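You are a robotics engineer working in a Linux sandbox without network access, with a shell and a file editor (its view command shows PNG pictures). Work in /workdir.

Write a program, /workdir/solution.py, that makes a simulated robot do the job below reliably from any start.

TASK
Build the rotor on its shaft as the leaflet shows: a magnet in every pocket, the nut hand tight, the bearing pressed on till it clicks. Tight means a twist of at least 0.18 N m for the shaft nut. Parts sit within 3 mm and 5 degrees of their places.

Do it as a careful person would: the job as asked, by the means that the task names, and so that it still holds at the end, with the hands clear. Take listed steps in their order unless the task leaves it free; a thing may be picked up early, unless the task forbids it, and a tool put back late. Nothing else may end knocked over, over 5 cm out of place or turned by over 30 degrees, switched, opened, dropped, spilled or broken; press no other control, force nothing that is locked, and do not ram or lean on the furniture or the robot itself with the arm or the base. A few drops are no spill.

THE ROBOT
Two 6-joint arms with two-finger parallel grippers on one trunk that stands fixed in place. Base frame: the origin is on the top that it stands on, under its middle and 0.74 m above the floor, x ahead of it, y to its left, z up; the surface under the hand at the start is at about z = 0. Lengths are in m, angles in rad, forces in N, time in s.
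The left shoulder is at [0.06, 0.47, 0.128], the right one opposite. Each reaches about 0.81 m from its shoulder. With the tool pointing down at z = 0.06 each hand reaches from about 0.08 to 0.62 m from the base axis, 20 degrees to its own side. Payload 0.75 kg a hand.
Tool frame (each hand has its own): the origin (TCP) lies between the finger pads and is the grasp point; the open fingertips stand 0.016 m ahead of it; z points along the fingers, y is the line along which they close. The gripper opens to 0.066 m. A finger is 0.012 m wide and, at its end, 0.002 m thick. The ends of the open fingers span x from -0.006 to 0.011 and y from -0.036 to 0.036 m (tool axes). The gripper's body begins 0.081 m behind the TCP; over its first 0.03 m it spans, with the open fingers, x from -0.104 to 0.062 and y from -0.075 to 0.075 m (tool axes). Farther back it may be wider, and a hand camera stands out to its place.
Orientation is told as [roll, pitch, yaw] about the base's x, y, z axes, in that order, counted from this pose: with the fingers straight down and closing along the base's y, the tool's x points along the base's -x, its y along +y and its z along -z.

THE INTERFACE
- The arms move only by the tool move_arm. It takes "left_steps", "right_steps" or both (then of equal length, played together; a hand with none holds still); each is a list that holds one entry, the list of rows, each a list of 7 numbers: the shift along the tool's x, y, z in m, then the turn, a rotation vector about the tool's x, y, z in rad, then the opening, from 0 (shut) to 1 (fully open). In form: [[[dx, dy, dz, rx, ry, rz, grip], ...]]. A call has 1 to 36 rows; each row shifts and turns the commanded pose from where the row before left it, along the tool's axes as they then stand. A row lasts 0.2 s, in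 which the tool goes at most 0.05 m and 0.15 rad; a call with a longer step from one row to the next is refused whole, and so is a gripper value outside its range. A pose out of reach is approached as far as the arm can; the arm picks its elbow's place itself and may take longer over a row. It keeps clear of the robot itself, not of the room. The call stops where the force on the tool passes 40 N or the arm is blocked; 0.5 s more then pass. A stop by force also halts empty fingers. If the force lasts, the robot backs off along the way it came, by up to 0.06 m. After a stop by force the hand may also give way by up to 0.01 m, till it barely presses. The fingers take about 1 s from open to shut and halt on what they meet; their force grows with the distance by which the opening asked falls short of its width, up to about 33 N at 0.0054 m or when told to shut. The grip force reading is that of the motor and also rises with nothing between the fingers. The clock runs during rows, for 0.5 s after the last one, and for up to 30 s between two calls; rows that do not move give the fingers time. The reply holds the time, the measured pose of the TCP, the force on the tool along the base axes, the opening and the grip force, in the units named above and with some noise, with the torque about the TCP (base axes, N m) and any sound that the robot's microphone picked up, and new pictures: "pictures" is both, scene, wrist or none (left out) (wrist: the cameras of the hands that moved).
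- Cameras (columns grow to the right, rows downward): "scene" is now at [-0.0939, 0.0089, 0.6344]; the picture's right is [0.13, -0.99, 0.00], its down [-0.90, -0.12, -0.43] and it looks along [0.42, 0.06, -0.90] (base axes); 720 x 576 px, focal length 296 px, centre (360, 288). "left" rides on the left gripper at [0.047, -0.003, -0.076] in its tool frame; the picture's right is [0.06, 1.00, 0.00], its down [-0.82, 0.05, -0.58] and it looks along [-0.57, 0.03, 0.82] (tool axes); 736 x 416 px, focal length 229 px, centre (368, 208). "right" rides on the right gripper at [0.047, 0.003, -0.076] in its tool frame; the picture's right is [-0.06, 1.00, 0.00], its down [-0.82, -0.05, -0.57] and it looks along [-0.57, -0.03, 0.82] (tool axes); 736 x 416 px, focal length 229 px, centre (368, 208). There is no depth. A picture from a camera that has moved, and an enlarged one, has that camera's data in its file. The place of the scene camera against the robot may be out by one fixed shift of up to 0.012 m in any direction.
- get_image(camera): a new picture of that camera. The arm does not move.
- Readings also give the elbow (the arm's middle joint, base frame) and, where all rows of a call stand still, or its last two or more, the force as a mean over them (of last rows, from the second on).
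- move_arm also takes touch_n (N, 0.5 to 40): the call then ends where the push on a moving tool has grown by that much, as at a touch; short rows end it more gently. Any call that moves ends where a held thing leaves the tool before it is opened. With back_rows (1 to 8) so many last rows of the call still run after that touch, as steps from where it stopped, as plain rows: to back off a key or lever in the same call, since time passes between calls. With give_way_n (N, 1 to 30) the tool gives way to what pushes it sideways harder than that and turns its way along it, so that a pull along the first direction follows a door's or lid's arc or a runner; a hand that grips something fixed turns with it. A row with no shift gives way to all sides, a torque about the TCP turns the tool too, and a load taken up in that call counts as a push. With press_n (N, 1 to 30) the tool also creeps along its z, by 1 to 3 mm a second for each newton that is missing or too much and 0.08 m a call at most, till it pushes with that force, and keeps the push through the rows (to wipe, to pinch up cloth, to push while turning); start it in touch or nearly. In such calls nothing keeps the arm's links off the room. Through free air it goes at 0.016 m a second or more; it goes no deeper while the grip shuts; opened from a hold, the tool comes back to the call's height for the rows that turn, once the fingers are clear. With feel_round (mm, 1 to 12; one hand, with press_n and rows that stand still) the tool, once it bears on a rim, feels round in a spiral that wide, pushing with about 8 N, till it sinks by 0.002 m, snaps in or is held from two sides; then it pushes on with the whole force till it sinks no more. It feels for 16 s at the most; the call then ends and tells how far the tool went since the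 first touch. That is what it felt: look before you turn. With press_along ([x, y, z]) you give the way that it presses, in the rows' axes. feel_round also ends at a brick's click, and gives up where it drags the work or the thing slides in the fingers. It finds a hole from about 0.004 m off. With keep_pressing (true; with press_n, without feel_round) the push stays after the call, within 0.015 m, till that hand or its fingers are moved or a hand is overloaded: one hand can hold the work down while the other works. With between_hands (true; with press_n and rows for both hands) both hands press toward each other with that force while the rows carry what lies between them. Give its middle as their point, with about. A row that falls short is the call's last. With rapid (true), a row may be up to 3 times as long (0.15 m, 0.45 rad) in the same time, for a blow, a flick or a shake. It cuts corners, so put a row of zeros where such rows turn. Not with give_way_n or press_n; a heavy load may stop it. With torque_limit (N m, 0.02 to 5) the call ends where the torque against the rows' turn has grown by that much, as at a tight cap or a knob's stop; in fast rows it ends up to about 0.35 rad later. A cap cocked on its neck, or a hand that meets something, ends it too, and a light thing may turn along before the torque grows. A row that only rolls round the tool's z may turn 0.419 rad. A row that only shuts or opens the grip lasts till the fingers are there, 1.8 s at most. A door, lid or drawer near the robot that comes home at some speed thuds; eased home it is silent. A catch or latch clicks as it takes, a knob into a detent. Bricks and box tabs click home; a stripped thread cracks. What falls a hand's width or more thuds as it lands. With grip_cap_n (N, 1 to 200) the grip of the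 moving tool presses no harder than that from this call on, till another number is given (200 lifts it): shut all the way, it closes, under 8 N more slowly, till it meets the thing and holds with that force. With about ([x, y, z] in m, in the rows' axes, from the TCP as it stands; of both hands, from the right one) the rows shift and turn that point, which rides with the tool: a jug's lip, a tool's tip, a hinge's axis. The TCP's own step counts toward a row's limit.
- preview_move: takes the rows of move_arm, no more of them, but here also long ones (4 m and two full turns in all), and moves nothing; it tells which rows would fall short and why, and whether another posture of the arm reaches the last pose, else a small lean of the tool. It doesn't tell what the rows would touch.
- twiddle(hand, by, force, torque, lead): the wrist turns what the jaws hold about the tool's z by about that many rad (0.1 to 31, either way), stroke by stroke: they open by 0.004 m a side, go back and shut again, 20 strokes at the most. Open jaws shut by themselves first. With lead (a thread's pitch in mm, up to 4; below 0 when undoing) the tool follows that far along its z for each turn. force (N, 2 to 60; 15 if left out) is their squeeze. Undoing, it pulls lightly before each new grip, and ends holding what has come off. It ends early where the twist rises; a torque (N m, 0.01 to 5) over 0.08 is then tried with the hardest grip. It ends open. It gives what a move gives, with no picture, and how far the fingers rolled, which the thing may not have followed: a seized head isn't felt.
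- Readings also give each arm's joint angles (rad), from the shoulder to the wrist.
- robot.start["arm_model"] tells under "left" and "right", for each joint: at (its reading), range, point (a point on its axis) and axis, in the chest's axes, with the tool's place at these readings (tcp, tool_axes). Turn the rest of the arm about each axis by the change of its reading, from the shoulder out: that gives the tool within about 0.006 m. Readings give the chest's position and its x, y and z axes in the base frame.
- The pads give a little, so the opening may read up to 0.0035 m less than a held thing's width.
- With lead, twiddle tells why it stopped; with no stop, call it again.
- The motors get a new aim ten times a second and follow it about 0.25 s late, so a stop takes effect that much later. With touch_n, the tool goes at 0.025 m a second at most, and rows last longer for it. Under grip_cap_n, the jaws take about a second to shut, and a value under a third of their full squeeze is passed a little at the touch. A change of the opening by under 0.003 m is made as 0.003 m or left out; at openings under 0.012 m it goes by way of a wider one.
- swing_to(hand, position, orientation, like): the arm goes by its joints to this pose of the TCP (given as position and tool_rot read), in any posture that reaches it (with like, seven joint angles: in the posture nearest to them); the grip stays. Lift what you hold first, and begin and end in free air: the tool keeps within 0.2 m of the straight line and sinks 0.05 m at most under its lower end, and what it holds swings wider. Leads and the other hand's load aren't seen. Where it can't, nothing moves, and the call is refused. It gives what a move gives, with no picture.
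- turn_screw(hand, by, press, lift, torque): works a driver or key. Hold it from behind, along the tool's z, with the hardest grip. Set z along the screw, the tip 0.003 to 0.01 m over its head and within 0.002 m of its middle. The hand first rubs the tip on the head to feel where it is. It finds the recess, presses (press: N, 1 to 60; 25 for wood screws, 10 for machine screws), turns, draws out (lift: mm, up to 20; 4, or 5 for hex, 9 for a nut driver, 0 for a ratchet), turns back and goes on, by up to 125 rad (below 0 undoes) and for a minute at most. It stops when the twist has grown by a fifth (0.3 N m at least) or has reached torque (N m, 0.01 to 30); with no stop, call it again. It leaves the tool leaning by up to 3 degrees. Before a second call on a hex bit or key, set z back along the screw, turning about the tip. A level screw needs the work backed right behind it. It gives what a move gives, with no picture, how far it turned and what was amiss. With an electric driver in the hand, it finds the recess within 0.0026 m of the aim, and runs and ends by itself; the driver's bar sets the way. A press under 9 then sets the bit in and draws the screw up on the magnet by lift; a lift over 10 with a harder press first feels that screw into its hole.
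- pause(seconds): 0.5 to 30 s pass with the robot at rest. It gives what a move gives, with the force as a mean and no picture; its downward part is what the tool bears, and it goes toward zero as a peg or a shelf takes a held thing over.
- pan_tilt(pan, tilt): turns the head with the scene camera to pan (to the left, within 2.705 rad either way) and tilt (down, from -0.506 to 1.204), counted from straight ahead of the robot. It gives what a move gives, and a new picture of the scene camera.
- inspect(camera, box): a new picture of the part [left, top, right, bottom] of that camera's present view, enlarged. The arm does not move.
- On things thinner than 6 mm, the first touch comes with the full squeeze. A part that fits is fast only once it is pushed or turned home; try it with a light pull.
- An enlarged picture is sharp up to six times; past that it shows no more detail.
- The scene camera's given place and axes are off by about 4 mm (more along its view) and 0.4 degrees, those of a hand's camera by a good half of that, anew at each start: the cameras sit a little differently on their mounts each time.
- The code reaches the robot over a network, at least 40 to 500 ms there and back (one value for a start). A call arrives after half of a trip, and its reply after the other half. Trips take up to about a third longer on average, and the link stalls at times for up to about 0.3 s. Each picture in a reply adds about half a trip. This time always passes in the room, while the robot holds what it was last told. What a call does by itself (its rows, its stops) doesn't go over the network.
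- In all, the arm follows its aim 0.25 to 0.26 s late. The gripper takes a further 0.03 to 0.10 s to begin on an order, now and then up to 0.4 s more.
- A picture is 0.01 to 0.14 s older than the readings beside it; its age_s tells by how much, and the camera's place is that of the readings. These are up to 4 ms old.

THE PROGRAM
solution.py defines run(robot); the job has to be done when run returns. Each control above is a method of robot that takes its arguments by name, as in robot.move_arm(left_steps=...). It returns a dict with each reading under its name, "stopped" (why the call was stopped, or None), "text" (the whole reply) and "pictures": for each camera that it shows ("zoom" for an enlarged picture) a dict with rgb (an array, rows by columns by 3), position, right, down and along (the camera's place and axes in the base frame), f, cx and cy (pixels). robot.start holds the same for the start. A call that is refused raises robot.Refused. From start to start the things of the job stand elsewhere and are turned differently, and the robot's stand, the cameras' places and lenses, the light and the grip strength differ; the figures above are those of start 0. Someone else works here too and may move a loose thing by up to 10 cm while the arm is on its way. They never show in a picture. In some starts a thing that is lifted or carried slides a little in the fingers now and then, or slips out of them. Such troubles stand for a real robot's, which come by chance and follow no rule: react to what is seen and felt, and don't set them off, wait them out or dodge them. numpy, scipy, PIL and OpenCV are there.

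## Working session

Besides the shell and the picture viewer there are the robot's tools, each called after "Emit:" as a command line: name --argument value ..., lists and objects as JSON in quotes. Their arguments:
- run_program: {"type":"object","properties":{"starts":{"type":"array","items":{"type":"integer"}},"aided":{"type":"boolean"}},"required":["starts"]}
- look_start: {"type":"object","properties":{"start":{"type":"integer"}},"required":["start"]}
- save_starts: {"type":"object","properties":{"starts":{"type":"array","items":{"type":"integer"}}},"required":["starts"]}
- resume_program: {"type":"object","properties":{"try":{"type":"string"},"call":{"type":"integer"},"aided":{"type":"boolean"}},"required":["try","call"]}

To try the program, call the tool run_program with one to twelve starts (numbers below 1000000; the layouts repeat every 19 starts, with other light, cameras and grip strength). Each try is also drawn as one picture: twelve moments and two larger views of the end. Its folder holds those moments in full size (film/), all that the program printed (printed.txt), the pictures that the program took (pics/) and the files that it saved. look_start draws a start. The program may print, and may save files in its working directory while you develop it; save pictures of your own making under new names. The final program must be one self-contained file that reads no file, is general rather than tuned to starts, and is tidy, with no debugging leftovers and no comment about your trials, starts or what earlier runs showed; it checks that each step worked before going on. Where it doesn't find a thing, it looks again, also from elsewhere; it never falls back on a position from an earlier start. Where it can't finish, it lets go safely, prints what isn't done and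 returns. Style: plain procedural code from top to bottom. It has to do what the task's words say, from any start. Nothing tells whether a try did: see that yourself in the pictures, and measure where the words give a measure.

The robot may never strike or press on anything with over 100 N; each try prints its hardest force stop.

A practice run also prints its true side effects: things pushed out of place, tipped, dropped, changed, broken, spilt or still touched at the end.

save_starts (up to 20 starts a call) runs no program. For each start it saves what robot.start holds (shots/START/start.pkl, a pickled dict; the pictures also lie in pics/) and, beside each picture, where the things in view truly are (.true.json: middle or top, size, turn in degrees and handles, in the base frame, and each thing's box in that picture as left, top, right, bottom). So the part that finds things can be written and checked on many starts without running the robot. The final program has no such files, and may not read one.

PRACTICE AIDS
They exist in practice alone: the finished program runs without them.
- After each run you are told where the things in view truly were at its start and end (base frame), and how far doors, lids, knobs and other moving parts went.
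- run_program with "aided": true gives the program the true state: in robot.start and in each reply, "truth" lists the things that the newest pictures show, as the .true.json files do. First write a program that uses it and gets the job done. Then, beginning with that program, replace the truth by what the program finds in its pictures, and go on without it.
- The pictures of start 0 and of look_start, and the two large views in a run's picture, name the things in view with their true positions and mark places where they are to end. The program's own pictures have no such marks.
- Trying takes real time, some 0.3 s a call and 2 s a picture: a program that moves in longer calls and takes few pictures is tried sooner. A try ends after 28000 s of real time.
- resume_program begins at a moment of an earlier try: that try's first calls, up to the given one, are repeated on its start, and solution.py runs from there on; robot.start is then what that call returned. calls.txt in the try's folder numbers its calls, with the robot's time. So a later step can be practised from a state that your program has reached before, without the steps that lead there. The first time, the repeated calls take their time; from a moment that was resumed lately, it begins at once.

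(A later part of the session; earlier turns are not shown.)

```bash
cd /workdir; cat dev/p9_z_run.py dev/p9_a_astray.py
```

```text
# ---------------------------------------------------------------- the job


HEAD_POSES = [(0.0, 1.15), (0.35, 1.0), (-0.35, 1.0)]  # pan, tilt
WANTED = [  # what is to be found, how many of it, and how high they lie
    (A_STAND, 1, 0), (A_TRAY, 1, 0), (A_DISC, 2, PEG), (A_STACK, 1, 0), (A_BEARING, 1, 0), (A_NUT, 1, 0)]


def find_things(job):
    """Finds the things on the table, with the head turned another way if some aren't seen.
    Loose parts that are still missing are searched for with the hands' cameras when their turn comes."""
    found = {part.name: [] for part, _, _ in WANTED}
    for job.head in HEAD_POSES:
        job.first_view = job.view = survey(job)
        job.sheets = hide_sheets(job.view)
        for part, count, rest in WANTED:
            found[part.name] = max(find_in_scene(job.view, part, count, rest), found[part.name], key=len)
        if all(len(found[part.name]) == count for part, count, _ in WANTED):
            break
    if not found["stand"] or not found["tray"]:
        raise Trouble("the shaft's stand or the magnets' tray is not to be seen")
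    job.stand, job.tray = (pose(T[:3, 3] * (1, 1, 0), rz(heading(T))) for T in found["stand"] + found["tray"])
    job.lying = dict(found, magnet=[job.tray @ T for T in TRAY_SLOTS])
    job.pegs = [P[:3, 3] * (1, 1, 0) for P in job.lying["disc"]]
    job.homes = loose_solids(job)
    job.built = [apply(job.stand, cylinder(*size)) for size in STAND_SOLIDS]


def prepare(job):
    """Finds the things, calibrates both arms on the stand, and sees where the shaft's key is."""
    find_things(job)
    views = []
    for arm in job.arms[::-1]:
        use(job, arm)
        views += calibrate(arm, job.stand)
    job.stand = face_key(job.stand, views)


def bring(job, part, place):
    """Takes a part of this kind to its place on the stand."""
    seat = job.stand @ place
    astray = None
    for _ in range(12):
        if astray is not None or not job.lying[part.name]:
            recover(job, part, job.stand[:3, 3] if astray is None else astray, seat)
        arm, P, at_once = choose(job, part, seat)
        use(job, arm)
        astray = None
        if not go_over(job, arm, part, P, seat):
            continue
        try:
            held = take(job, arm, part, P, seat)
            if held is None:
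                let_go(arm, open_for(part))
                astray = P[:3, 3]
            elif not at_once or not mount(job, arm, part, held, seat):
                relay(job, arm, part, held)
            elif is_seated(job, arm, part, seat):
                break
            else:
                astray = arm.tool[:3, 3]
        except Slipped:
            log('SLIPPED', xyh(arm.tool))  #D
            astray = arm.tool[:3, 3]
            let_go(arm, open_for(part))
            if norm(astray[:2] - seat[:2, 3]) < 0.02 and is_seated(job, arm, part, seat):
                break
    else:
        raise Trouble("the %s does not get to its place" % part.name)
    job.built.append(apply(seat, part.solid))


def fit_bearing(job):
    """Puts the bearing on and presses it till it clicks. Its faces look alike, but it clicks one way up only:
    if it stays silent, it is taken off, turned over and put on again."""
    place = pose(BEARING_CATCH * UP)
    for arm in job.arms:
        arm.clicked = False
    for _ in range(5):
        bring(job, A_BEARING, place)
        if any(press_home(job) for _ in range(2)):
            print("The bearing is home, with a click.")
            return
        job.built.pop()
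        recover(job, A_BEARING, (job.stand @ place)[:3, 3], job.stand @ place)
        turn_over(job, A_BEARING)
    raise Trouble("the bearing does not click")


STEPS = [("first disc", bring, A_DISC, pose(COLLAR * UP)),
         ("stack", bring, A_STACK, pose(STACK_FOOT * UP)),
         *(("magnet %d" % (k + 1), bring, A_MAGNET, pose(STACK_FOOT * UP) @ T) for k, T in enumerate(POCKETS)),
         ("second disc", bring, A_DISC, pose(STACK_TOP * UP)),
         ("nut", bring, A_NUT, pose(THREAD_START * UP)),
         ("tightening the nut", screw_down),
         ("bearing", fit_bearing)]


def build(job):
    while job.steps:
        _, action, *details = job.steps[0]
        log('=====', job.steps[0][0], 'checkpoint', DBG.n); checkpoint(job)  #D
        action(job, *details)
        job.steps.pop(0)
    for arm in job.arms:
        park(arm)


def set_down(job, arm):
    """Lowers what the hand still holds onto a bare place, unless it is on the shaft."""
    on_shaft = norm(arm.tool[:2, 3] - job.stand[:2, 3]) < 0.03 and arm.tool[2, 3] < SHAFT_TIP + TIPS
    for spot in [] if on_shaft else free_spots(job, arm.tool[:3, 3])[:1]:
        T = pose(spot + 0.05 * UP, arm.tool[:3, :3])
        travel(arm, shifted(T, 0.02 * UP))
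        touch_down(arm, T, -UP, 0.045)


def withdraw(job, arm):
    """Lets go as gently as may be and takes the hand away."""
    failures = Trouble, Slipped, job.robot.Refused
    if arm.opening == 0 and arm.gap > 0.002:
        with suppress(*failures):
            set_down(job, arm)
    with suppress(*failures):
        let_go(arm, min(arm.gap + 0.012, FULL_GAP))
        park(arm)


def run(robot):
    arms = [make_arm(robot, name) for name in ("left", "right")]
    job = SimpleNamespace(robot=robot, arms=arms, last=None, failed=[], steps=list(STEPS))
    try:
        prepare(job)
        build(job)
    except (Trouble, Slipped, robot.Refused) as trouble:
        log('TROUBLE', repr(trouble), traceback.format_exc())  #D
        print("Not done:", ", ".join(step[0] for step in job.steps), "-", str(trouble) or "a part has slipped")
        for arm in sorted(arms, key=lambda arm: arm is not job.last):
            withdraw(job, arm)
# ---------------------------------------------------------------- parts that have been moved or dropped


def survey(job):
    """Looks at the table from the head, with the arms out of the way."""
    for arm in job.arms:
        park(arm)
    job.robot.pan_tilt(pan=job.head[0], tilt=job.head[1])
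    return scene_view(job.robot)


def new_things(job):
    """The places where the head's view differs from its first one, other than by what the work explains."""
    for solid in job.homes + loose_solids(job) + job.built:
        hide(job.view, solid, 7)
    for sheet in job.sheets:
        hide(job.view, sheet, 16)
    points = grid(0.5, 0.002) + (0.2, 0, 0.006)
    side = int(np.sqrt(len(points)))
    first, now = (sample(view.image, project(view, points.reshape(side, side, 3)))
                  for view in (job.first_view, job.view))
    change = cv2.blur(norm(now - first * np.median(now / (first + 1e-6), (0, 1))).astype(np.float32), (3, 3)).ravel()
    new = (change > 14) & in_sight(job.view, project(job.view, points))
    count, labels = cv2.connectedComponents(cv2.dilate(new.reshape(side, side).astype(np.uint8), np.ones((5, 5))))
    blobs = [points[new & (labels.ravel() == k)] for k in range(1, count)]
    return [blob.mean(0) * (1, 1, 0) for blob in blobs if len(blob) > 8]


def viewpoints(job, centre, height):
    """The hand that is best placed to look at the centre, and two poses for it that look from different sides.
    No poses if there is no room for them."""
    solids, options = obstacles(job), []
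    for arm, yaw, back in product(job.arms, np.arange(0, 360, 30) * DEG, (0.035, 0.11)):
        T = hand_pose(centre + rz(yaw) @ (-back, 0, height), yaw)
        past_rotor = np.linspace(centre + 0.005 * UP, apply(T, arm.mount[:3, 3]), 30)[5:]
        blocked = min(clearance(solids, past_rotor) - 0.015, 0) * (centre[2] < COLLAR - 0.005)
        T = within_reach(arm, T) if spare_reach(arm, T) > -0.06 else T
        room_left = room(arm, T, FULL_GAP, solids)
        if room_left > -0.005:
            options.append((merit(room_left) + 0.3 * blocked - 0.4 * back + 0.002 * (arm is job.last), arm, yaw, T))
    pairs = [(min(a[0], b[0]) + 0.3 * a[0] + 0.02 * (50 * DEG < abs(wrap(a[2] - b[2])) < 130 * DEG), a[1], [a[3], b[3]])
             for a, b in permutations(options, 2) if a[1] is b[1]]
    return max(pairs, key=lambda pair: pair[0], default=(0, None, []))[1:]


def resting(part, centre, leaning, spin):
    """Poses that differ by a turn about the vertical, in which the part rests on the centre's height
    with its middle over the centre."""
    turns = [0] if leaning == 0 and part.name not in ("magnet", "nut") else range(0, 360, 10)
    axes = rot((0, leaning * DEG, 0)) @ rz(spin * DEG)
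    poses = [pose(axes=rz(a * DEG) @ axes) @ pose(-part.height / 2 * UP) for a in turns]
    return [shifted(T, centre - apply(T, part.solid)[:, 2].min() * UP) for T in poses]


def lies_flat(P):
    return np.abs(P[2, :3]).max() > np.cos(5 * DEG)


def guesses(views, part, centre, half, heights):
    """The part's likeliest pose for each of the ways in which it may lean."""
    edges, pixel = thinned(ANY_WAY[part.name], 90), 0.0018 if half < 0.05 else 0.0025
    spins = {"magnet": range(0, 180, 30 if half < 0.05 else 90), "nut": (0, 30)}.get(part.name, (0,))
    return [best_places(views, resting(part, centre, leaning, spin), edges, grid(half, pixel, heights), pixel)[0]
            for leaning, spin in [(0, 0), *product(range(15, 91, 15) if half < 0.05 else (90,), spins)]]


def aligned(view, part, P):
    """The view, with its camera shifted by the few millimetres that put the part at P."""
    seen = best_places(view, [P], thinned(ANY_WAY[part.name], 90), grid(0.004, 0.001), 0.0012)[0]
    return SimpleNamespace(**dict(vars(view), camera=P @ inv(seen) @ view.camera))


def plainness(view, P):
    """Whether the faces of a magnet at this pose look right: without edges on them, the upper one not yellow."""
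    faces = placed(P, MAGNET_FACES)
    red, _, blue = sample(view.image, project(view, faces[faces[:, 8] > faces[:, 8].max() - 0.01, :3])[None])[0].T
    pixels = project(view, faces[np.sum(faces[:, 6:9] * unit(view.camera[:3, 3] - faces[:, :3]), 1) > 0.25, :3])[None]
    slopes = [norm(sample(view.image, pixels + step) - sample(view.image, pixels - step)) for step in np.eye(2)]
    return np.clip(1.25 - 1.5 * np.mean(np.hypot(*slopes) > 10), 0, 1) * (np.median(red / blue) < 1.22)


def likeness(view, part, P):
    """How surely the view shows the part at about this pose."""
    edges = ANY_WAY[part.name]
    if apply(inv(P), view.camera[:3, 3])[2] < 0:
        P = overturned(part, P)
    P = fit(view, P, edges, (1.5, 1.5, 1.5, 1, 1, 1.5), (1.5, 1, 0.6, 0.5))
    return certainty(view, P, edges) * (plainness(view, P) if part is A_MAGNET else coloured_like(view, part, P))


def plausibility(job, part, P):
    """Falls with each grip that has failed at this place, where the shaft would pierce a ring
    other than through its bore, and where a magnet would float or be sunk in anything but a slot."""
    middle = apply(P, part.height / 2 * UP)
    untried = 0.7 ** sum(norm(middle - place) < 0.008 for place, _ in job.failed)
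    if part is not A_MAGNET:
        off_axis, level = norm((middle - job.stand[:3, 3])[:2]), abs(P[2, 2])
        return untried * (off_axis > max(0.008, 0.8 * part.radius * level) or off_axis < 0.005 and level > 0.9)
    points = apply(P, MAGNET_FACES[:, :3])
    outside_slots = points[points[:, 2] > A_TRAY.height] if abs(P[2, 2]) > 0.9 else points
    solids = [ConvexHull(solid - 0.05 * UP * (solid[:, 2:] == 0)).equations
              for solid in fixtures(job) + job.built + loose_solids(job)]
    gap = min(points[:, 2].min(), clearance(solids, outside_slots))
    return untried * np.exp(-(max(abs(gap) - 0.0025, 0) / 0.007) ** 2)


def identify(job, part, views, centre, half, heights):
    """A certainty and the pose of the part in these views. It counts in a pose's favour
    if it lies flat, and if the views agree on it as they are."""
    results = []
    for guess in guesses(views, part, centre, half, heights):
        tilt_doubt = 1 if lies_flat(guess) else 8
        for trust, pair in ((1, views), (0.9, [aligned(view, part, guess) for view in views])):
            P = fit(pair, guess, ANY_WAY[part.name], (3, 3, 3, tilt_doubt, tilt_doubt, 8), (3, 2, 1.5, 1, 0.7))
            shares = [likeness(view, part, P) for view in pair]
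            weight = trust * plausibility(job, part, P) * (1 if lies_flat(P) else 0.82)
            results.append((weight * (sum(shares) + min(shares)) / 3, P))
    share, P = max(results, key=lambda entry: entry[0])
    log('look_for', part.name, centre / MM, half, '%.2f' % share, xyh(P), (apply(P, part.height / 2 * UP) / MM).round(), truth_of(part, P))  #D
    return share, P if P[2, 2] >= 0 else overturned(part, P)


def look_for(job, part, centre, half, heights=(0, 0.003, 0.013)):
    """Looks from two sides for the part, however it lies, within half of the centre. Gives a certainty and its pose."""
    arm, poses = viewpoints(job, centre, 0.06 + max(heights) + max(half, part.height))
    if not poses:
        return 0, pose()
    use(job, arm)
    arm.opening, views = FULL_GAP, []
    for T in poses:
        if not gets_to(arm, T):
            arm.barred.append(T)
            return look_for(job, part, centre, half, heights)
        command(arm, [])
        views.append(hand_view(arm, centre + (np.median(heights) + 0.013) * UP, half + part.radius + 0.012))
        for solid in loose_solids(job) + job.built * int(centre[2] == 0):
            hide(views[-1], solid, 3)
    return identify(job, part, views, centre, half, heights)


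def places_to_look(job, part, near, seat):
    """Where the part may be, the likeliest places first: centre, half width and heights of each."""
    def by_distance(places):
        in_reach = [place for place in places if 0.14 < min(norm(place - arm.points[0]) for arm in job.arms) < 0.66]
        return sorted((place * (1, 1, 0) for place in in_reach), key=lambda place: norm(place - near))

    if part is A_MAGNET:
        on_stand = [(job.stand[:3, 3] + STACK_TOP * UP, 0.025, (-0.008, 0))]
    else:
        on_stand = [(seat[:3, 3], 0.009, np.arange(0, SHAFT_TIP - seat[2, 3], 0.012)),
                    (job.stand[:3, 3] + min(seat[2, 3], NUT_SEAT) * UP, 0.025, (0,))]
    if near[2] > COLLAR and norm(near[:2] - seat[:2, 3]) < 0.05:
        yield from on_stand
    elif near[2] < 0.05:
        yield near * (1, 1, 0), 0.025
    job.view = survey(job)
    for solid in loose_solids(job) + job.built:
        hide(job.view, solid)
    alike = [] if part is A_MAGNET else locate(job.view, part, CELLS, CELL / 2, 0.002, 3)
    likely = [P[:3, 3] for share, P in alike if share > 0.7 and coloured_like(job.view, part, P)]
    changed = new_things(job)
    log('new things', np.round(np.array(by_distance(changed)) / MM).tolist(), 'near', near / MM, ['%.2f %s' % (s, xyh(P)[:2]) for s, P in alike])  #D
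    seen = []
    for places in (likely, changed + [near], [P[:3, 3] for _, P in alike], [home.mean(0) for home in job.homes]):
        for place in by_distance(places)[:7]:
            if all(norm(place - other) > 0.012 for other in seen):
                seen.append(place)
                yield place, 0.025
    yield from on_stand
    for cell in by_distance(CELLS):
        yield cell, CELL / 2


def search(job, part, near, seat):
    """The pose of the part that was last near there. A doubtful sighting counts only
    if it is off the rotor and no better one turns up."""
    best = 0, None
    for looks, place in enumerate(places_to_look(job, part, near, seat)):
        share, P = look_for(job, part, *place)
        if share > max(best[0], 0.5 * on_rotor(job, P)):
            best = share, P
        if best[0] > max(0.37, 0.54 - 0.012 * looks):
            return best[1]
    raise Trouble("the %s is not to be seen where a hand can get it" % part.name)


def fetch(job, part, P):
    """Grips the part as it lies and puts it on a bare place, upright if it can.
    Gives its pose then, or None if no hand gets hold of it."""
    plan = plan_fetch(job, part, P)
    arm, T, edges, middle = plan.arm, plan.tool, ANY_WAY[part.name], part.height / 2 * UP
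    log('fetch', arm.name, '%.3f' % plan.worth, xyh(T), '%.1f' % (plan.gap / MM), plan.sets_up, xyh(pose(axes=plan.turn @ P[:3, :3])))  #D
    job.failed.append((apply(P, middle), T[:3, 1]))
    if plan.worth < -0.015:
        return None
    use(job, arm)
    arm.opening = plan.gap
    arrived = gets_to(arm, shifted(T, -0.055 * T[:3, 2]))
    for back, doubt in ((0.055, 0.012), (0.025, 0.004)):
        if arrived:
            move(arm, shifted(T, -back * T[:3, 2]), 0.01)
            settle(arm, shifted(T, -back * T[:3, 2]), (1.5, 2, 1), 3)
        if not is_at(arm, shifted(T, -back * T[:3, 2]), 0.01):
            arm.barred.append(T)
            return fetch(job, part, P)
        view = hand_view(arm, apply(P, middle), max(part.radius, part.height / 2) + doubt)
        seen = best_places(view, [P], thinned(edges, 110), grid(doubt, 0.001, (-0.002, 0, 0.002)), 0.001)[0]
        seen = fit(view, seen, edges, (3, 3, 1, 1.5, 1.5, 3), (1.5, 1, 0.6, 0.5))
        log('again', '%.2f' % certainty(view, seen, edges), (difference(seen, P) / U).round(1), truth_of(part, seen))  #D
        if certainty(view, seen, edges) > 0.35:
            shift = apply(seen, middle) - apply(P, middle)
            T, P = shifted(T, shift), shifted(P, shift)
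    if touch_down(arm, T, T[:3, 2], 0.008):
        move(arm, shifted(arm.tool, 0.001 * UP), learn=False)
    if arm.tool[2, 3] > T[2, 3] + 0.008:
        arm.barred.append(T)
    set_opening(arm, 0)
    state(arm, 'shut', T)  #D
    held = inv(arm.tool) @ P
    held[1, 3] -= apply(held, middle)[1]
    if arm.gap < 0.002 or not lifts(arm, UP if on_rotor(job, P) else -T[:3, 2]):
        let_go(arm, plan.gap)
        return None
    job.failed.clear()
    return put_down(job, arm, part, held, plan.turn @ P[:3, :3], plan.gap)


def recover(job, part, near, seat):
    """Finds the part that was last near there, and sees to it that it stands upright and free on the table."""
    for _ in range(12):
        P = seen = search(job, part, near, seat)
        upright = levelled(part, P)
        elsewhere = norm(upright[:3, 3] - near) > 0.025
        cramped = max(rooms(job, arm, part, upright, 0.025).max() for arm in job.arms) < ENOUGH
        try:
            if lean(P) > 3 * DEG or P[2, 3] > 0.007 or cramped or not elsewhere:
                P = fetch(job, part, P)
        except Slipped:
            log('SLIPPED in fetch', xyh(job.last.tool))  #D
            near = job.last.tool[:3, 3]
            let_go(job.last, FULL_GAP if job.last.tool[2, 3] > 0.1 else open_for(part))
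            continue
        if P is None:
            near = apply(seen, part.height / 2 * UP)
        elif abs(P[2, 2]) < 0.9:
            near = apply(P, part.height / 2 * UP)
        else:
            job.lying[part.name].append(levelled(part, P))
            return
    raise Trouble("the %s cannot be stood up" % part.name)


def turn_over(job, part):
    """Turns the part that stands on the table onto its edge, and from there onto its other face."""
    P, sided = overturned(part, job.lying[part.name].pop()), SimpleNamespace(**dict(vars(part), sided=True))
    for _ in range(4):
        try:
            P = fetch(job, sided, P)
        except Slipped:
            log('SLIPPED in turn_over', xyh(job.last.tool))  #D
            let_go(job.last, open_for(part))
            return
        if P is None:
            return
        if P[2, 2] > 0.9:
            job.lying[part.name].append(levelled(part, P))
            return
```

```bash
cd /workdir; cat dev/p6_plan.py dev/p7_handle.py
```

```text
# ---------------------------------------------------------------- choosing hand and grasp


def filled(xs, ys, zs):
    return cuboid(*(np.linspace(low, high, int((high - low) / 10) + 2) for low, high in (xs, ys)), zs)


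CROSSBAR = filled((-35, 35), (-75, 75), (-75, -112))
BODY = np.vstack([CROSSBAR, filled((30, 65), (-12, 12), (-72, -100)), filled((-110, -30), (-24, 24), (-100, -150)),
                  cuboid((-35, 0, 35), (-35, 0, 35), (-150, -195, -240))])
POLE = np.vstack([cylinder(62, 0, 0), cylinder(62, 500, 500) - (0.175, 0, 0)])
ENOUGH = 0.003  # the least room that a pose has to leave
HEAVY_REACH = 0.6  # farther out, the shoulder does not lift the stack


def on_rotor(job, P):
    return norm(P[:2, 3] - job.stand[:2, 3]) < 0.045 and P[2, 3] > COLLAR - 0.005


def fixtures(job):
    """The low things that are screwed to the table: the stand's base, the tray, the pegs' bar."""
    screw = cylinder(4.5, 0, 8)
    solids = [apply(job.stand, A_STAND.solid), apply(job.tray, A_TRAY.solid), apply(job.tray, TRAY_PLATE)]
    solids += [apply(job.stand, screw + (x, y, 0.0072)) for x, y in product((-0.043, 0.043), repeat=2)]
    solids += [apply(job.tray, screw + (0, y, 0)) for y in (-0.081, 0.081)]
    solids += [np.vstack([cylinder(16, 0, 14), cylinder(6, 0, 21)]) + peg for peg in job.pegs]
    if len(job.pegs) == 2:
        x, y, _ = job.pegs[1] - job.pegs[0]
        bar = np.vstack([PEG_FOOT @ rz(np.arctan2(y, x)).T + peg for peg in job.pegs])
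        solids += [bar, screw + np.mean(job.pegs, 0)]
    return solids


def fixed_solids(job):
    """The robot's pole and shoulders, shifted as the calibration has it, the fixtures, and the sheets."""
    shift = np.mean([arm.shift for arm in job.arms], 0) * (1, 1, 0)
    bases = [cylinder(72, 0, 200) + arm.points[0] * (1, 1, 0) + shift for arm in job.arms]
    sheets = [np.vstack([sheet, sheet + (0.07, 0, 0.27)]) for sheet in job.sheets]
    return [POLE + shift, *bases, *fixtures(job), *sheets]


def loose_solids(job, but=None):
    return [apply(P, part.solid) for part in LOOSE for P in job.lying[part.name] if P is not but]


def obstacles(job, but=None):
    """The planes that bound each solid on the table, but for the part at that pose, and the rotor if it is there."""
    sizes = [(8.3, 0, 98), (6.3, 0, 123)]
    if but is None or not on_rotor(job, but):
        sizes += [(28, 0, 88), (16, 0, 111)]
    solids = fixed_solids(job) + loose_solids(job, but) + [apply(job.stand, cylinder(*size)) for size in sizes]
    return [ConvexHull(points).equations for points in solids]


def clearance(solids, points):
    return min((points @ planes[:, :3].T + planes[:, 3]).max(1).min() for planes in solids)


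def room(arm, T, gap, solids):
    """How far the tool at this pose is from the nearest limit: a solid, the arm's reach, a joint's end,
    a pose that the arm has failed to reach."""
    corners = np.array(finger_solids(gap)).reshape(2, -1, 4, 3)
    fingers = apply(T, np.linspace(corners[:, :-1], corners[:, 1:], 4).reshape(-1, 3)) + 0.003 * UP
    body = apply(T, BODY)
    spare_turn = arm.limits[5, 1] - abs(roll(arm, T) - arm.offsets[5])
    if is_tilted(T):
        joints = joints_for(arm, T)
        to_ends = np.r_[joints - arm.limits[:, 0], arm.limits[:, 1] - joints]
        spare_turn = min(to_ends.min(), joints[4] - 0.3, 1.9 - abs(joints[3]))
    outline = body if is_tilted(T) else apply(T, CROSSBAR)
    from_base = norm((outline - arm.shift - arm.points[0])[:, :2]).min() - 0.097
    from_barred = [norm(difference(T, B) * np.repeat((1, 0.05), 3)) - 0.04 for B in arm.barred]
    return min(clearance(solids, body), body[:, 2].min(), from_base, 3 * clearance(solids, fingers),
               spare_reach(arm, T), 0.1 * (spare_turn - 4 * DEG), *from_barred)


def merit(room_left):
    """More room is better, but beyond 25 mm hardly so."""
    return np.minimum(room_left, 0.025 + 0.05 * (room_left - 0.025))


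def open_for(part):
    return min(part.width + 0.012, FULL_GAP)


def grasp_pose(part, P, turn):
    """The tool's pose to hold the part that is at P, turned so far about the part's axis."""
    return P @ pose(axes=rz(turn)) @ hand_pose((part.pad, 0, part.tips + TIPS), 0)


def grasp_turns(part):
    return np.arange(0, 360, part.period if part is A_NUT or part is A_MAGNET else 10) * DEG


def rooms(job, arm, part, P, rise):
    """The room at P and on the way up from there, for each of the part's grasps."""
    solids = obstacles(job, P)
    tools = [grasp_pose(part, P, turn) for turn in grasp_turns(part)]
    return np.array([min(room(arm, T, open_for(part), solids), spare_reach(arm, shifted(T, rise * UP))) for T in tools])


def rooms_to_mount(job, arm, part, seat):
    """The room at the seat for each of the part's grasps. Where the seat is a little tight
    for both hands, the best that can be had counts as enough."""
    rise = 0.04 if part is A_MAGNET else SHAFT_TIP + 0.006 - seat[2, 3]
    by_hand = {hand.name: rooms(job, hand, part, seat, rise) for hand in job.arms}
    return by_hand[arm.name] + np.clip(2 * ENOUGH - np.max(list(by_hand.values())), 0, 0.015)


def best_turn(job, arm, part, P, seat):
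    """The grasp with the most room for taking the part and for mounting it, or else for taking it.
    Gives its turn, the room for taking and the room for both."""
    to_take = rooms(job, arm, part, P, 0.025)
    to_mount = rooms_to_mount(job, arm, part, seat)
    both = np.minimum(to_take, to_mount if part.name in KEYWAYS else to_mount.max())
    swings = np.abs([roll(arm, grasp_pose(part, P, turn)) - arm.joints[5] for turn in grasp_turns(part)])
    best = np.argmax(merit(both if both.max() > ENOUGH else to_take) - 0.0005 * swings)
    return grasp_turns(part)[best], to_take[best], both[best]


def choose(job, part, seat):
    """The hand and the part of this kind that suit each other best, and whether that hand can mount it at once."""
    options = []
    for arm, P in product(job.arms, job.lying[part.name]):
        _, to_take, both = best_turn(job, arm, part, P, seat)
        ease = min(0.12, *(spare_reach(arm, grasp_pose(part, Q, 0)) for Q in (P, seat)))
        options.append((both > ENOUGH, merit(both if both > ENOUGH else to_take) + 0.03 * ease, arm, P))
    at_once, _, arm, P = max(options, key=lambda option: option[:2])
    return arm, P, at_once


def levelled(part, P):
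    """The pose in which the part stands exactly upright where it is at P."""
    middle = apply(P, part.height / 2 * UP)
    return pose(middle - part.height / 2 * UP, rz(np.arctan2(P[1, 0], P[0, 0])))


def overturned(part, P):
    """The pose in which the part fills the same space with its faces swapped."""
    return P @ pose(part.height * UP, rot((np.pi, 0, 0)))


def room_to_go_on(job, part, P):
    """The room that either hand has to take the part at P or, if it isn't upright,
    the room that one of them has to spare in setting it up."""
    if abs(P[2, 2]) < 0.9:
        plan = plan_fetch(job, part, P)
        return plan.room - 2 * ENOUGH if plan.sets_up else -2 * ENOUGH
    return min(rooms(job, arm, part, levelled(part, P), 0.025).max() for arm in job.arms)


def free_spots(job, near):
    """Bare places on the table. Those come first that are near, open, and in reach of both hands."""
    solids = obstacles(job)
    spots = np.array([spot for spot in grid(0.36, 0.024) + (0.2, 0, 0) if 0 < spot[0] < 0.42])
    gaps = np.array([clearance(solids, spot[None] + 0.002 * UP) for spot in spots])
    patches = sample(job.view.image, project(job.view, spots[:, None] + grid(0.032, 0.004)))
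    bare = (gaps > 0.04) & (np.ptp(patches, axis=1).max(1) < 0.3 * patches.mean((1, 2)))
    reach = np.array([min(spare_reach(arm, hand_pose(spot + 0.07 * UP, 0)) for arm in job.arms) for spot in spots])
    costs = norm(spots - near * (1, 1, 0)) - 3 * np.minimum(reach, 0.025) - 3 * np.minimum(gaps, 0.07)
    return spots[bare][np.argsort(costs[bare])]


def plan_put(job, arm, part, held, axes, gap):
    """The tool's pose to put the held part down at a free spot, with these axes but for a turn about
    the vertical: where there is room, and if possible also for the next grip."""
    solids, middle, fallbacks = obstacles(job), part.height / 2 * UP, []
    for spot in free_spots(job, arm.tool[:3, 3])[:100]:
        options = []
        for angle in np.arange(0, 360, 30) * DEG:
            P = pose(spot - rz(angle) @ axes @ middle, rz(angle) @ axes)
            T = shifted(P, -apply(P, part.solid)[:, 2].min() * UP) @ inv(held)
            options.append((merit(room(arm, T, gap, solids)) - 0.001 * abs(roll(arm, T)), T))
        for worth, T in sorted(options, key=lambda option: -option[0])[:4]:
            if worth > 0:
                later = room_to_go_on(job, part, T @ held)
                if min(worth, later) > 2 * ENOUGH:
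                    return T
                fallbacks.append((min(worth, 2 * ENOUGH) + np.clip(later, -2 * ENOUGH, 2 * ENOUGH) / 4, T))
    if not fallbacks:
        raise Trouble("there is no room to put the %s down" % part.name)
    return max(fallbacks, key=lambda option: option[0])[1]


def righting_turns(part, P, y):
    """The turns about the level line y that set the part up or, if it is sided, bring its upper face further up."""
    if part.sided:
        return [turn for turn in (-np.pi / 2, np.pi / 2) if (rot(turn * y) @ P[:3, 2])[2] > P[2, 2] + 0.7]
    return np.arctan2(P[:3, 2] @ np.cross(UP, y), P[2, 2]) + np.pi * np.arange(-1, 2)


def fetch_options(job, arm, part, P, spare, aside, pitches, skews):
    """Grips on a part however it lies: with the opening so much wider than it, so far (a share of its length) off
    its middle, leaning by these pitches and askew by these angles. Best are those that allow a righting turn."""
    solids, corners, middle = obstacles(job, P), apply(P, part.solid), apply(P, part.height / 2 * UP)
    lines = [P[:3, :3] @ rz(a * DEG)[:, 1] for a in range(0, 360, {"magnet": 90, "nut": 30}.get(part.name, 10))]
    for y, pitch, skew in product(lines + [P[:3, 2], -P[:3, 2]], np.radians(pitches), np.radians(skews)):
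        slope, y = abs(y[2]), rz(skew) @ unit(y * (1, 1, 0))
        if slope > 0.6:
            continue
        x, gap = np.cross(UP, y), min(np.ptp(corners @ y) + spare, FULL_GAP)
        turns = [turn for turn in righting_turns(part, P, y) if -53 * DEG < pitch + turn < 46 * DEG]
        axes = rot(pitch * y) @ np.c_[x, y, -UP]
        T = pose(middle + aside * np.ptp(corners @ x) * x, axes) @ pose((-0.0035, 0, 0.006 - TIPS))
        lowest = min(apply(T, finger)[:, 2].min() for finger in finger_solids(gap))
        T = shifted(T, -axes[:, 2] * max(0, corners[:, 2].min() - lowest) / np.cos(pitch))
        room_left = min(room(arm, shifted(T, -back * axes[:, 2]), gap, solids) for back in (0, 0.03))
        if part is A_STACK:
            room_left = min(room_left, HEAVY_REACH - norm((middle - arm.points[1])[:2]))
        sets_up = bool(turns) and abs(P[:3, 2] @ y) < 0.6 and room_left > (2 * ENOUGH if pitch != 0 else 0)
        turn = rot(turns[0] * y) if sets_up and abs(turns[0]) > 10 * DEG else np.eye(3)
        failures = sum(norm(middle - place) < 0.008 and abs(y @ across) > 0.9 for place, across in job.failed)
        flaws = 0.03 * slope + 0.005 * abs(pitch) + 0.012 * abs(skew) + 0.008 * abs(aside) + 0.006 * failures
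        worth = merit(room_left) + 0.03 * sets_up - flaws
        yield SimpleNamespace(worth=worth, room=room_left, arm=arm, tool=T, gap=gap, turn=turn, sets_up=sets_up)


def plan_fetch(job, part, P):
    """The best grip on a part however it lies. Narrow and slanting ones are tried only where it is cramped."""
    slants = 0, 14, -14, 23, -23, 32, -34, 40, -47
    manners = [(0.012, 0, (0, 40, -47), (0,)), (0.007, 0, slants, (0,))]
    if part is A_MAGNET:
        manners += [(0.007, 0, slants, (15, -15))] + [(0.007, aside, slants, (0, 15, -15)) for aside in (0.3, -0.3)]
    options = []
    for manner in manners:
        options += [option for arm in job.arms for option in fetch_options(job, arm, part, P, *manner)]
        best = max(options, key=lambda option: option.worth)
        if best.worth > 3 * ENOUGH and best.room > ENOUGH:
            break
    return best


# ---------------------------------------------------------------- taking and putting down


def see_keyway(view, part, T):
    """The part's pose, turned so that its x points to its keyway."""
    options, scores = turned(T, np.arange(0, 360, part.period or 3)), []
    for P in options:
        offset, contrast, _, _ = measure(view, P, KEYWAYS[part.name], 0.8 * MM)
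        scores.append(np.sum(np.sqrt(contrast) * np.exp(-(offset / (0.5 * MM)) ** 2)))
    log('keyway', np.sort(scores)[::-1][:8] / len(part.detail))  #D
    edges = np.vstack([part.outline, part.detail])
    return fit(view, options[np.argmax(scores)], edges, (1, 1, 1, 0.3, 0.3, 5), (0.8, 0.6, 0.5, 0.4))


def see_lying(arm, part, P, half):
    """The pose of the part that lies upright, if the hand's camera finds it within half of P."""
    view = hand_view(arm, P[:3, 3] + part.height / 2 * UP, max(part.radius, part.height / 2) + half)
    share, T = locate(view, part, [P[:3, 3]], half, max(0.001, part.radius / 25), 6)[0]
    log('lying', part.name, '%.2f' % share, xyh(T), truth_of(part, T))  #D
    if share < 0.6:
        return None
    if part.name in KEYWAYS:
        return see_keyway(view, part, T)
    return min(turned(T, np.arange(0, 360, part.period or 10)), key=lambda Q: abs(wrap(heading(Q) - heading(P))))


def holds(arm, part):
    return abs(arm.gap + 0.0008 - part.width) < 0.003


def see_held(arm, part, held, just_taken=False):
    """The part's pose in the tool's frame. Just taken, it is at the height at which it lay; later it may have slid."""
    if not holds(arm, part):
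        raise Slipped
    view = hand_view(arm, apply(arm.tool @ held, (0, 0, part.height / 2)), max(part.radius, part.height / 2) + 0.01)
    view.camera, view.hidden[:] = arm.mount, 0
    edges = part.outline if just_taken else np.vstack([part.outline, part.detail])
    slides = np.arange(-3, max(10, (part.height - part.tips) / MM), 1.5)
    if just_taken:
        doubt, changes = (2, 0.5, 0.5, 0.4, 0.4, 3), [(x, 0) for x in (0, 0.7, -0.7, 1.5, -1.5)]
    else:
        doubt, changes = (0.4, 0.5, 1.5, 0.5, 0.5, 1.5), [(0, z) for z in slides]
    results = []
    for x, z in changes:
        T = fit(view, shifted(held, (x * MM, 0, z * MM)), edges, doubt, (1, 0.6, 0.5, 0.4))
        results.append((closeness(view, T, edges) - 0.02 * abs(x) - 0.01 * min(abs(z), 8), T))
    if not just_taken and max(share for share, _ in results) < 0.55:
        shifts = cuboid(np.arange(-13, 14), [0], slides)
        T = closest_fit(view, turned(held, range(-15, 16, 3)), edges, shifts, (1, 0.5, 1.5, 1, 3, 3))
        results.append((closeness(view, T, edges) - 0.15, T))
    share, T = max(results, key=lambda entry: entry[0])
    log('held', part.name, '%.2f %.2f' % (share, support(view, T, edges)[0]), (difference(T, held) / U).round(1), 'in hand', T[:3, 3] / MM, 'at', xyh(arm.tool @ T), truth_of(part, arm.tool @ T))  #D
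    return T if share > 0.3 else held


def use(job, arm):
    job.last = arm
    for other in job.arms:
        if other is not arm:
            park(other)


def forget(job, part, P):
    job.lying[part.name] = [Q for Q in job.lying[part.name] if Q is not P]


def let_go(arm, gap):
    """Opens to the gap and takes the hand up. Fingers that have shut on nothing
    rise before they open, as they may be in the bore of what they have lost."""
    relax(arm)
    if arm.gap < 0.002:
        with suppress(Slipped):
            move(arm, shifted(arm.tool, 0.015 * UP), 0.005, learn=False)
    set_opening(arm, gap)
    move(arm, within_reach(arm, at_height(arm.tool, max(0.15, arm.tool[2, 3]))), 0.01)


def lifts(arm, way):
    """Takes up what has just been gripped, along the way, unless a light pull shows that it is fast."""
    start = arm.tool
    for rise in (0.005, 0.009):
        move(arm, shifted(start, rise * way), learn=False, rest=3)
        state(arm, 'lift', shifted(start, rise * way))  #D
        if force_on(arm)[2] < -10 and arm.tool[2, 3] < start[2, 3] + rise * way[2] / 2:
            return False
    move(arm, shifted(start, 0.025 * way), 0.006, rest=1)
    return True


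def go_over(job, arm, part, P, seat):
    """Takes the open hand over the part. Tells whether the arm gets there."""
    grasp = grasp_pose(part, P, best_turn(job, arm, part, P, seat)[0])
    over = at_height(grasp, max(0.075, P[2, 3] + part.height + 0.035))
    arm.opening = open_for(part)
    if gets_to(arm, over):
        return True
    arm.barred.append(grasp)
    return False


def take(job, arm, part, P, seat):
    """Picks up the upright part under the hand, that was seen at P. Gives its pose in the tool's frame, or None."""
    hover = arm.tool[2, 3]
    forget(job, part, P)
    P = see_lying(arm, part, P, 0.008 if part is A_MAGNET else 0.02)
    if P is None:
        return None
    turn = best_turn(job, arm, part, P, seat)[0]
    above = shifted(grasp_pose(part, P, turn), (part.height - part.tips + 0.005) * UP)
    if abs(roll(arm, above) - arm.joints[5]) > 25 * DEG:
        if not gets_to(arm, at_height(above, hover)):
            arm.barred.append(grasp_pose(part, P, turn))
            return None
    else:
        move(arm, at_height(above, hover), rest=0, learn=False)
    move(arm, above, 0.01)
    settle(arm, above, (1, 2, 1), 4)
    P = see_lying(arm, part, P, 0.005)
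    if P is None:
        return None
    grasp = grasp_pose(part, P, turn)
    if not glide(arm, grasp, 0.8):
        return None
    state(arm, 'settled', grasp)  #D
    set_opening(arm, 0)
    state(arm, 'shut', grasp)  #D
    if not holds(arm, part):
        return None
    held = inv(arm.tool) @ P
    held[1, 3] = 0
    held = see_held(arm, part, held, just_taken=True)
    move(arm, shifted(grasp, 0.025 * UP), 0.006, rest=1)
    return held


def put_down(job, arm, part, held, axes, gap):
    """Sets the held part on a free spot, with these axes but for a turn about the vertical. Gives its pose."""
    for _ in range(4):
        T = plan_put(job, arm, part, held, axes, gap)
        log('put at', xyh(T), xyh(T @ held))  #D
        if gets_to(arm, shifted(T, 0.03 * UP)):
            touch_down(arm, T, -UP, 0.012)
        if arm.gap < 0.002:
            raise Slipped
        if is_at(arm, T, 0.018):
            P = arm.tool @ held
            let_go(arm, gap)
            return shifted(P, -apply(P, part.solid)[:, 2].min() * UP)
        arm.barred.append(T)
    raise Trouble("the %s hand finds no place to put the %s down" % (arm.name, part.name))


def relay(job, arm, part, held):
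    """Puts the upright part down where either hand can take it."""
    job.lying[part.name].append(levelled(part, put_down(job, arm, part, held, np.eye(3), open_for(part))))
```

```bash
cd /workdir; cat dev/p8_mount.py; sed -n 525,545p runs/053_start1035/calls.txt; ls runs | tail -30
```

```text
# ---------------------------------------------------------------- mounting


def wiggle(arm, T, radius, turn):
    """Presses toward the pose while circling round it and twisting to and fro."""
    path = []
    for s in np.linspace(0, 1, 24):
        a, r = 6 * np.pi * s, radius * min(1, 0.25 + s, 8 * (1 - s))
        change = np.array([r * np.cos(a), r * np.sin(a), 0, 0, 0, turn * np.sin(5 * np.pi * s)])
        path.append(joints_for(arm, nudged(T, change)))
    drive(arm, path, learn=False)


def lower(arm, held, seat, step, wiggles):
    """Takes the held part down to the seat, wiggling it where it catches. Gives how far above the seat it stays."""
    tries, height = 0, (arm.tool @ held)[2, 3]
    while height > seat[2, 3] + 0.0012:
        goal = max(min(seat[2, 3] - 0.0005, height - 0.003), height - step)
        move(arm, at_height(seat, goal) @ inv(held), 0.003, learn=False, rest=3)
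        state(arm, 'lower %.1f' % (goal / MM), at_height(seat, goal) @ inv(held))  #D
        before, height = height, (arm.tool @ held)[2, 3]
        if height > seat[2, 3] + 0.0012 and before - height < 0.4 * (before - goal):
            if tries == wiggles or height < seat[2, 3] + 0.0025:
                break
            tries += 1
            wiggle(arm, at_height(seat, height - 0.005) @ inv(held), (0.8 + 0.6 * tries) * MM, (0.5 + tries) * DEG)
            state(arm, 'wiggled', at_height(seat, height - 0.005) @ inv(held))  #D
            height = (arm.tool @ held)[2, 3]
    log('reached', '%.1f' % (height / MM))  #D
    return height - seat[2, 3]


def turn_seat(job, arm, part, held, seat):
    """Of the seat's equal turns, the one that leaves the hand the most room."""
    solids = obstacles(job, seat)
    options = [seat] if part.name in KEYWAYS else turned(seat, grasp_turns(part) / DEG)

    def worth(S):
        tool = S @ inv(held)
        camera_outside = (S[:3, 3] - job.stand[:3, 3])[:2] @ tool[:2, 0] > 0.01
        return merit(room(arm, tool, open_for(part), solids)) + 0.02 * camera_outside

    return max(options, key=worth)


def slide_on(arm, part, held, seat):
    """Brings the part over the shaft's tip, takes it down and lets go. If it stays far above its seat,
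    it is lifted off again instead. Tells whether it has let go."""
    travel(arm, at_height(seat, SHAFT_TIP + 0.018) @ inv(held))
    held = see_held(arm, part, held)
    glide(arm, at_height(seat, SHAFT_TIP + 0.004) @ inv(held), 1)
    glide(arm, at_height(seat, 0.112 if part is A_BEARING else 0.101) @ inv(held), 0.6)
    state(arm, 'over', at_height(seat, 0.101) @ inv(held))  #D
    if lower(arm, held, seat, 0.006, 4) > 0.012:
        move(arm, at_height(arm.tool, CRUISE), 0.005, learn=False)
        return False
    let_go(arm, open_for(part))
    return True


def see_stack(job, arm, held=None):
    """The hand's view of the mounted stack, and the stack's pose in it."""
    stack = at_height(job.stand, STACK_FOOT)
    view = hand_view(arm, stack[:3, 3] + 0.025 * UP, 0.035)
    if held is not None:
        hide(view, apply(arm.tool @ held, A_MAGNET.solid), 5)
    hide(view, apply(job.stand, cylinder(8.3, 81, 122)), 3)
    T = fit(view, stack, STACK, (1.5, 1.5, 0.5, 0.2, 0.2, 3), (2, 1.5, 1, 0.6, 0.5, 0.4))
    log('stack', '%.2f' % support(view, T, STACK)[0], xyh(T), truth_of(A_STACK, T))  #D
    return view, T if support(view, T, STACK)[0] > 0.6 else stack


def drop_in(job, arm, held, seat):
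    """Sets the magnet into its pocket and lets go. Where it misses the pocket, it tries a little to the side.
    Tells whether it has let go."""
    in_stack = inv(at_height(job.stand, STACK_FOOT)) @ seat
    travel(arm, at_height(seat, STACK_TOP + 0.02) @ inv(held))
    for x, y in [(0, 0), (0, 0), (0.8, 0), (-0.8, 0), (0, 0.6), (0, -0.6), (1.6, 0), (-1.6, 0), (2.4, 0), (-2.4, 0)]:
        held = see_held(arm, A_MAGNET, held)
        pocket = see_stack(job, arm, held)[1] @ in_stack @ pose((x * MM, y * MM, 0))
        glide(arm, at_height(pocket, STACK_TOP + 0.002) @ inv(held), 0.5)
        state(arm, 'over', at_height(pocket, STACK_TOP + 0.002) @ inv(held))  #D
        if lower(arm, held, at_height(pocket, STACK_TOP - 0.01), 0.005, 1) < 0.005:
            let_go(arm, open_for(A_MAGNET))
            return True
        move(arm, at_height(seat, STACK_TOP + 0.02) @ inv(held), 0.005)
    return False


def mount(job, arm, part, held, seat):
    """Puts the held part in its place, turned as suits the hand. Tells whether it has let go."""
    seat = turn_seat(job, arm, part, held, seat)
    return drop_in(job, arm, held, seat) if part is A_MAGNET else slide_on(arm, part, held, seat)


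def see_on_shaft(job, arm, part, low, high):
    """The part's pose, if it is on the shaft between these heights."""
    middle = job.stand[:3, 3] + (low + high + part.height) / 2 * UP
    view = hand_view(arm, middle, part.radius + 0.008 + (high - low) / 4)
    hide(view, apply(job.stand, cylinder(6.3, min((high + part.height) / MM, 112), 122)), 3)
    edges = NUT_CROWN if part is A_NUT else part.outline
    poses = turned(job.stand, np.arange(0, part.period or 1, 4))
    T = closest_fit(view, poses, edges, grid(0.002, 0.001, np.arange(low, high, MM)), (1, 1, 1.5, 0.3, 0.3, 5))
    hide(view, apply(job.stand, cylinder(8.3 if T[2, 3] < 0.085 else 6.3, (T[2, 3] + part.height) / MM, 122)), 3)
    log('on shaft', part.name, '%.2f %.2f' % (closeness(view, T, edges), support(view, T, edges)[0]), xyh(T), truth_of(part, T))  #D
    return T if closeness(view, T, edges) > 0.42 and coloured_like(view, part, T) else None


def pocket_is_filled(job, arm, seat):
    """A magnet's end is as light as the stack's top, an empty pocket is dark. Nor may the magnet stand out."""
    view, stack = see_stack(job, arm)
    pocket = stack @ inv(at_height(job.stand, STACK_FOOT)) @ seat
    patches = [apply(pocket, cuboid(xs, np.arange(-6, 7), [32])) for xs in ((-1.5, 0, 1.5), (-4.2, 4))]
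    inside, around = (np.median(sample(view.image, project(view, patch)[None])) for patch in patches)
    scores = [closeness(view, shifted(pocket, z * MM * UP), MAGNET_END) for z in range(25)]
    log('pocket', '%.0f %.0f' % (inside, around), '%.2f %.2f' % (max(scores[:4]), max(scores[4:])), np.argmax(scores))  #D
    return inside > 0.7 * around and max(scores[4:]) < max(max(scores[:4]) + 0.2, 0.7)


def is_seated(job, arm, part, seat):
    """Looks from above whether the part is in its place."""
    if part is A_MAGNET:
        return pocket_is_filled(job, arm, seat)
    P = see_on_shaft(job, arm, part, seat[2, 3] - 0.002, 0.112)
    return P is not None and P[2, 3] < seat[2, 3] + 0.004


# ---------------------------------------------------------------- tightening the nut and pressing the bearing

TIGHT = 0.32  # N m, leaving the joint's friction and a margin over the 0.18 that is asked


def twist(arm):
    return arm.reply[arm.name + "_ft_torque"][2]


def rolled(arm, T, angle):
    """The pose, turned about its own z so that the last joint reads this angle."""
    return T @ pose(axes=rz(angle - joints_for(arm, T)[5]))


def roll_range(job, arm):
    """The widest range of the last joint in which the hand has room to turn on the nut."""
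    solids, start = obstacles(job, at_height(job.stand, NUT_SEAT)), over_shaft(job, NUT_SEAT)
    angles = np.arange(-165, 166, 5) * DEG
    free = [min(room(arm, T, open_for(A_NUT), solids), spare_reach(arm, at_height(T, 0.14))) > ENOUGH
            for T in (rolled(arm, start, angle) for angle in angles)]
    ends = np.flatnonzero(np.diff(np.r_[False, free, False])).reshape(-1, 2)
    first, last = ends[np.diff(ends).argmax()] if len(ends) else (0, 1)
    return angles[first], angles[last - 1]


def over_shaft(job, z):
    """The tool's pose with its fingertips at this height on the shaft's axis."""
    return hand_pose(job.stand[:3, 3] + (z + TIPS) * UP, 0)


def grip_nut(job, arm, z, low):
    """Grips the nut, whose underside is near z, by its flats, with the last joint as near to low as may be.
    Gives the tool's pose for that grip, and the nut's height as this hand sees it."""
    nut = see_on_shaft(job, arm, A_NUT, z - 0.004, z + 0.005)
    flats = arm.joints[5]
    if nut is not None:
        z, flats = (z + nut[2, 3]) / 2, joints_for(arm, hand_pose(nut[:3, 3], heading(nut)))[5]
    grasp = rolled(arm, over_shaft(job, z + 0.0035), low + (flats - low) % (60 * DEG))
    move(arm, at_height(grasp, max(arm.tool[2, 3] - 0.001, grasp[2, 3])), learn=False)
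    if arm.tool[2, 3] > grasp[2, 3] + 0.003:
        glide(arm, grasp, 0)
    settle(arm, grasp, (1.5, 1.5, 2), 6)
    set_opening(arm, 0)
    state(arm, 'gripped', grasp)  #D
    return grasp, z


def tighten(arm, T, high):
    """Turns on in small steps as long as the nut resists. Tells whether it is tight."""
    goal = arm.joints[5]
    for step in range(30):
        goal += 0.03
        if goal > high + 0.1 or not holds(arm, A_NUT) or step > 3 and twist(arm) < 0.09:
            return False
        drive(arm, [joints_for(arm, rolled(arm, T, goal))], rest=3, learn=False)
        log('tighten', 'j6 %.1f' % (arm.joints[5] / DEG), twist(arm), arm.gap)  #D
        if twist(arm) > TIGHT or twist(arm) > 0.8 * TIGHT and arm.gap > A_NUT.width - 0.0003:
            return True
    return False


def turn_nut(arm, grasp, high, press, stride):
    """One stroke on the gripped nut, pressing so far (m) beyond the thread's lead. Tells whether the nut is tight."""
    first = arm.joints[5]
    while arm.joints[5] < high - 0.15 and holds(arm, A_NUT):
        start = arm.joints[5]
        path = [joints_for(arm, rolled(arm, shifted(grasp, -(press + PITCH * (a - first) / (2 * np.pi)) * UP), a))
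                for a in np.arange(start, high, stride)[1:34]]
        free = drive(arm, path, learn=False, torque_limit=0.16) and twist(arm) < 0.12
        state(arm, 'turned %.0f twist %.2f' % ((arm.joints[5] - start) / DEG, twist(arm)), true_pose(arm, path[-1]))  #D
        if not free and tighten(arm, shifted(grasp, -PITCH * (arm.joints[5] - first) / (2 * np.pi) * UP), high):
            return True
        if arm.joints[5] < start + 0.02:
            break
    return False


def screw_down(job):
    """Runs the nut down stroke by stroke and tightens it."""
    def worth(arm):
        return np.ptp(roll_range(job, arm)) + 50 * min(spare_reach(arm, over_shaft(job, 0.1)), 0.06) + (arm is job.last)

    arm = max(job.arms, key=worth)
    low, high = roll_range(job, arm)
    log('screw', arm.name, [np.array(roll_range(job, a)) / DEG for a in job.arms])  #D
    use(job, arm)
    arm.opening, z, left = open_for(A_NUT), THREAD_START, THREAD_START - NUT_SEAT
    if norm(arm.tool[:2, 3] - job.stand[:2, 3]) > 0.02:
        travel(arm, rolled(arm, over_shaft(job, 0.135), low))
    for stroke in range(int(80 / max(high - low - 30 * DEG, 0.5))):
        grasp, z = grip_nut(job, arm, z, low)
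        first = arm.joints[5]
        try:
            tight = turn_nut(arm, grasp, high, 0.002 * (stroke == 0), 0.14 if left > 0.002 else 0.06)
        except Slipped:
            tight = False
        lead = PITCH * (arm.joints[5] - first) / (2 * np.pi)
        z, left, last_twist = z - lead, left - lead, twist(arm)
        log('stroke', stroke, 'z %.1f left %.1f' % (z / MM, left / MM))  #D
        relax(arm)
        set_opening(arm, open_for(A_NUT))
        if tight:
            let_go(arm, open_for(A_NUT))
            if z > NUT_SEAT + 0.004:
                raise Trouble("the nut binds before it is down")
            print("The nut is tightened with %.2f N m." % last_twist)
            return
    raise Trouble("the nut does not get tight")


def press_home(job):
    """Presses on the bearing's inner ring with the fingertips, harder and harder. Tells whether it has clicked."""
    on_top = over_shaft(job, BEARING_CATCH + A_BEARING.height)
    solids = obstacles(job, at_height(job.stand, BEARING_SEAT))
    options = [(arm, T @ pose((-0.0035, 0, 0))) for arm in job.arms for T in turned(on_top, range(0, 360, 20))]
    worths = [merit(room(arm, T, 0.044, solids)) + 0.01 * (arm is job.last) - 0.002 * abs(roll(arm, T) - arm.joints[5])
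              for arm, T in options]
    arm, T = options[np.argmax(worths)]
    use(job, arm)
    travel(arm, shifted(T, 0.02 * UP))
    set_opening(arm, 0.0145)
    settle(arm, shifted(T, 0.02 * UP), (1, 2, 1), 4)
    glide(arm, shifted(T, 0.002 * UP), 0.6)
    for force in range(6, 35, 4):
        pressed = push(arm, T, force)
        state(arm, 'push %d' % force, T)  #D
        if arm.clicked or not pressed or force_on(arm)[2] > 31:
            break
    let_go(arm, 0.0145)
    return any(hand.clicked for hand in job.arms)


525 886.5 s move_arm
526 888.1 s move_arm
527 888.3 s inspect
528 890.2 s move_arm
529 891.9 s move_arm
530 893.2 s move_arm
531 895.0 s move_arm
532 896.9 s move_arm
533 898.4 s move_arm
534 899.4 s move_arm
535 903.3 s move_arm
536 904.2 s swing_to
537 905.3 s pan_tilt
538 905.5 s get_image
539 905.8 s inspect
540 906.0 s inspect
541 906.3 s inspect
542 906.5 s inspect
543 906.7 s inspect
544 906.9 s inspect
545 911.8 s move_arm
052_start123
052_start124
052_start125
052_start126
052_start127
052_start128
052_start129
052_start130
052_start131
052_start132
052_start133
053_start1024
053_start1025
053_start1026
053_start1027
053_start1028
053_start1029
053_start1030
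053_start1031
053_start1032
053_start1033
053_start1034
053_start1035
054_start1024
054_start1035
055_start1035
056_start1035
057_start1035
058_start1035
059_start1035
```

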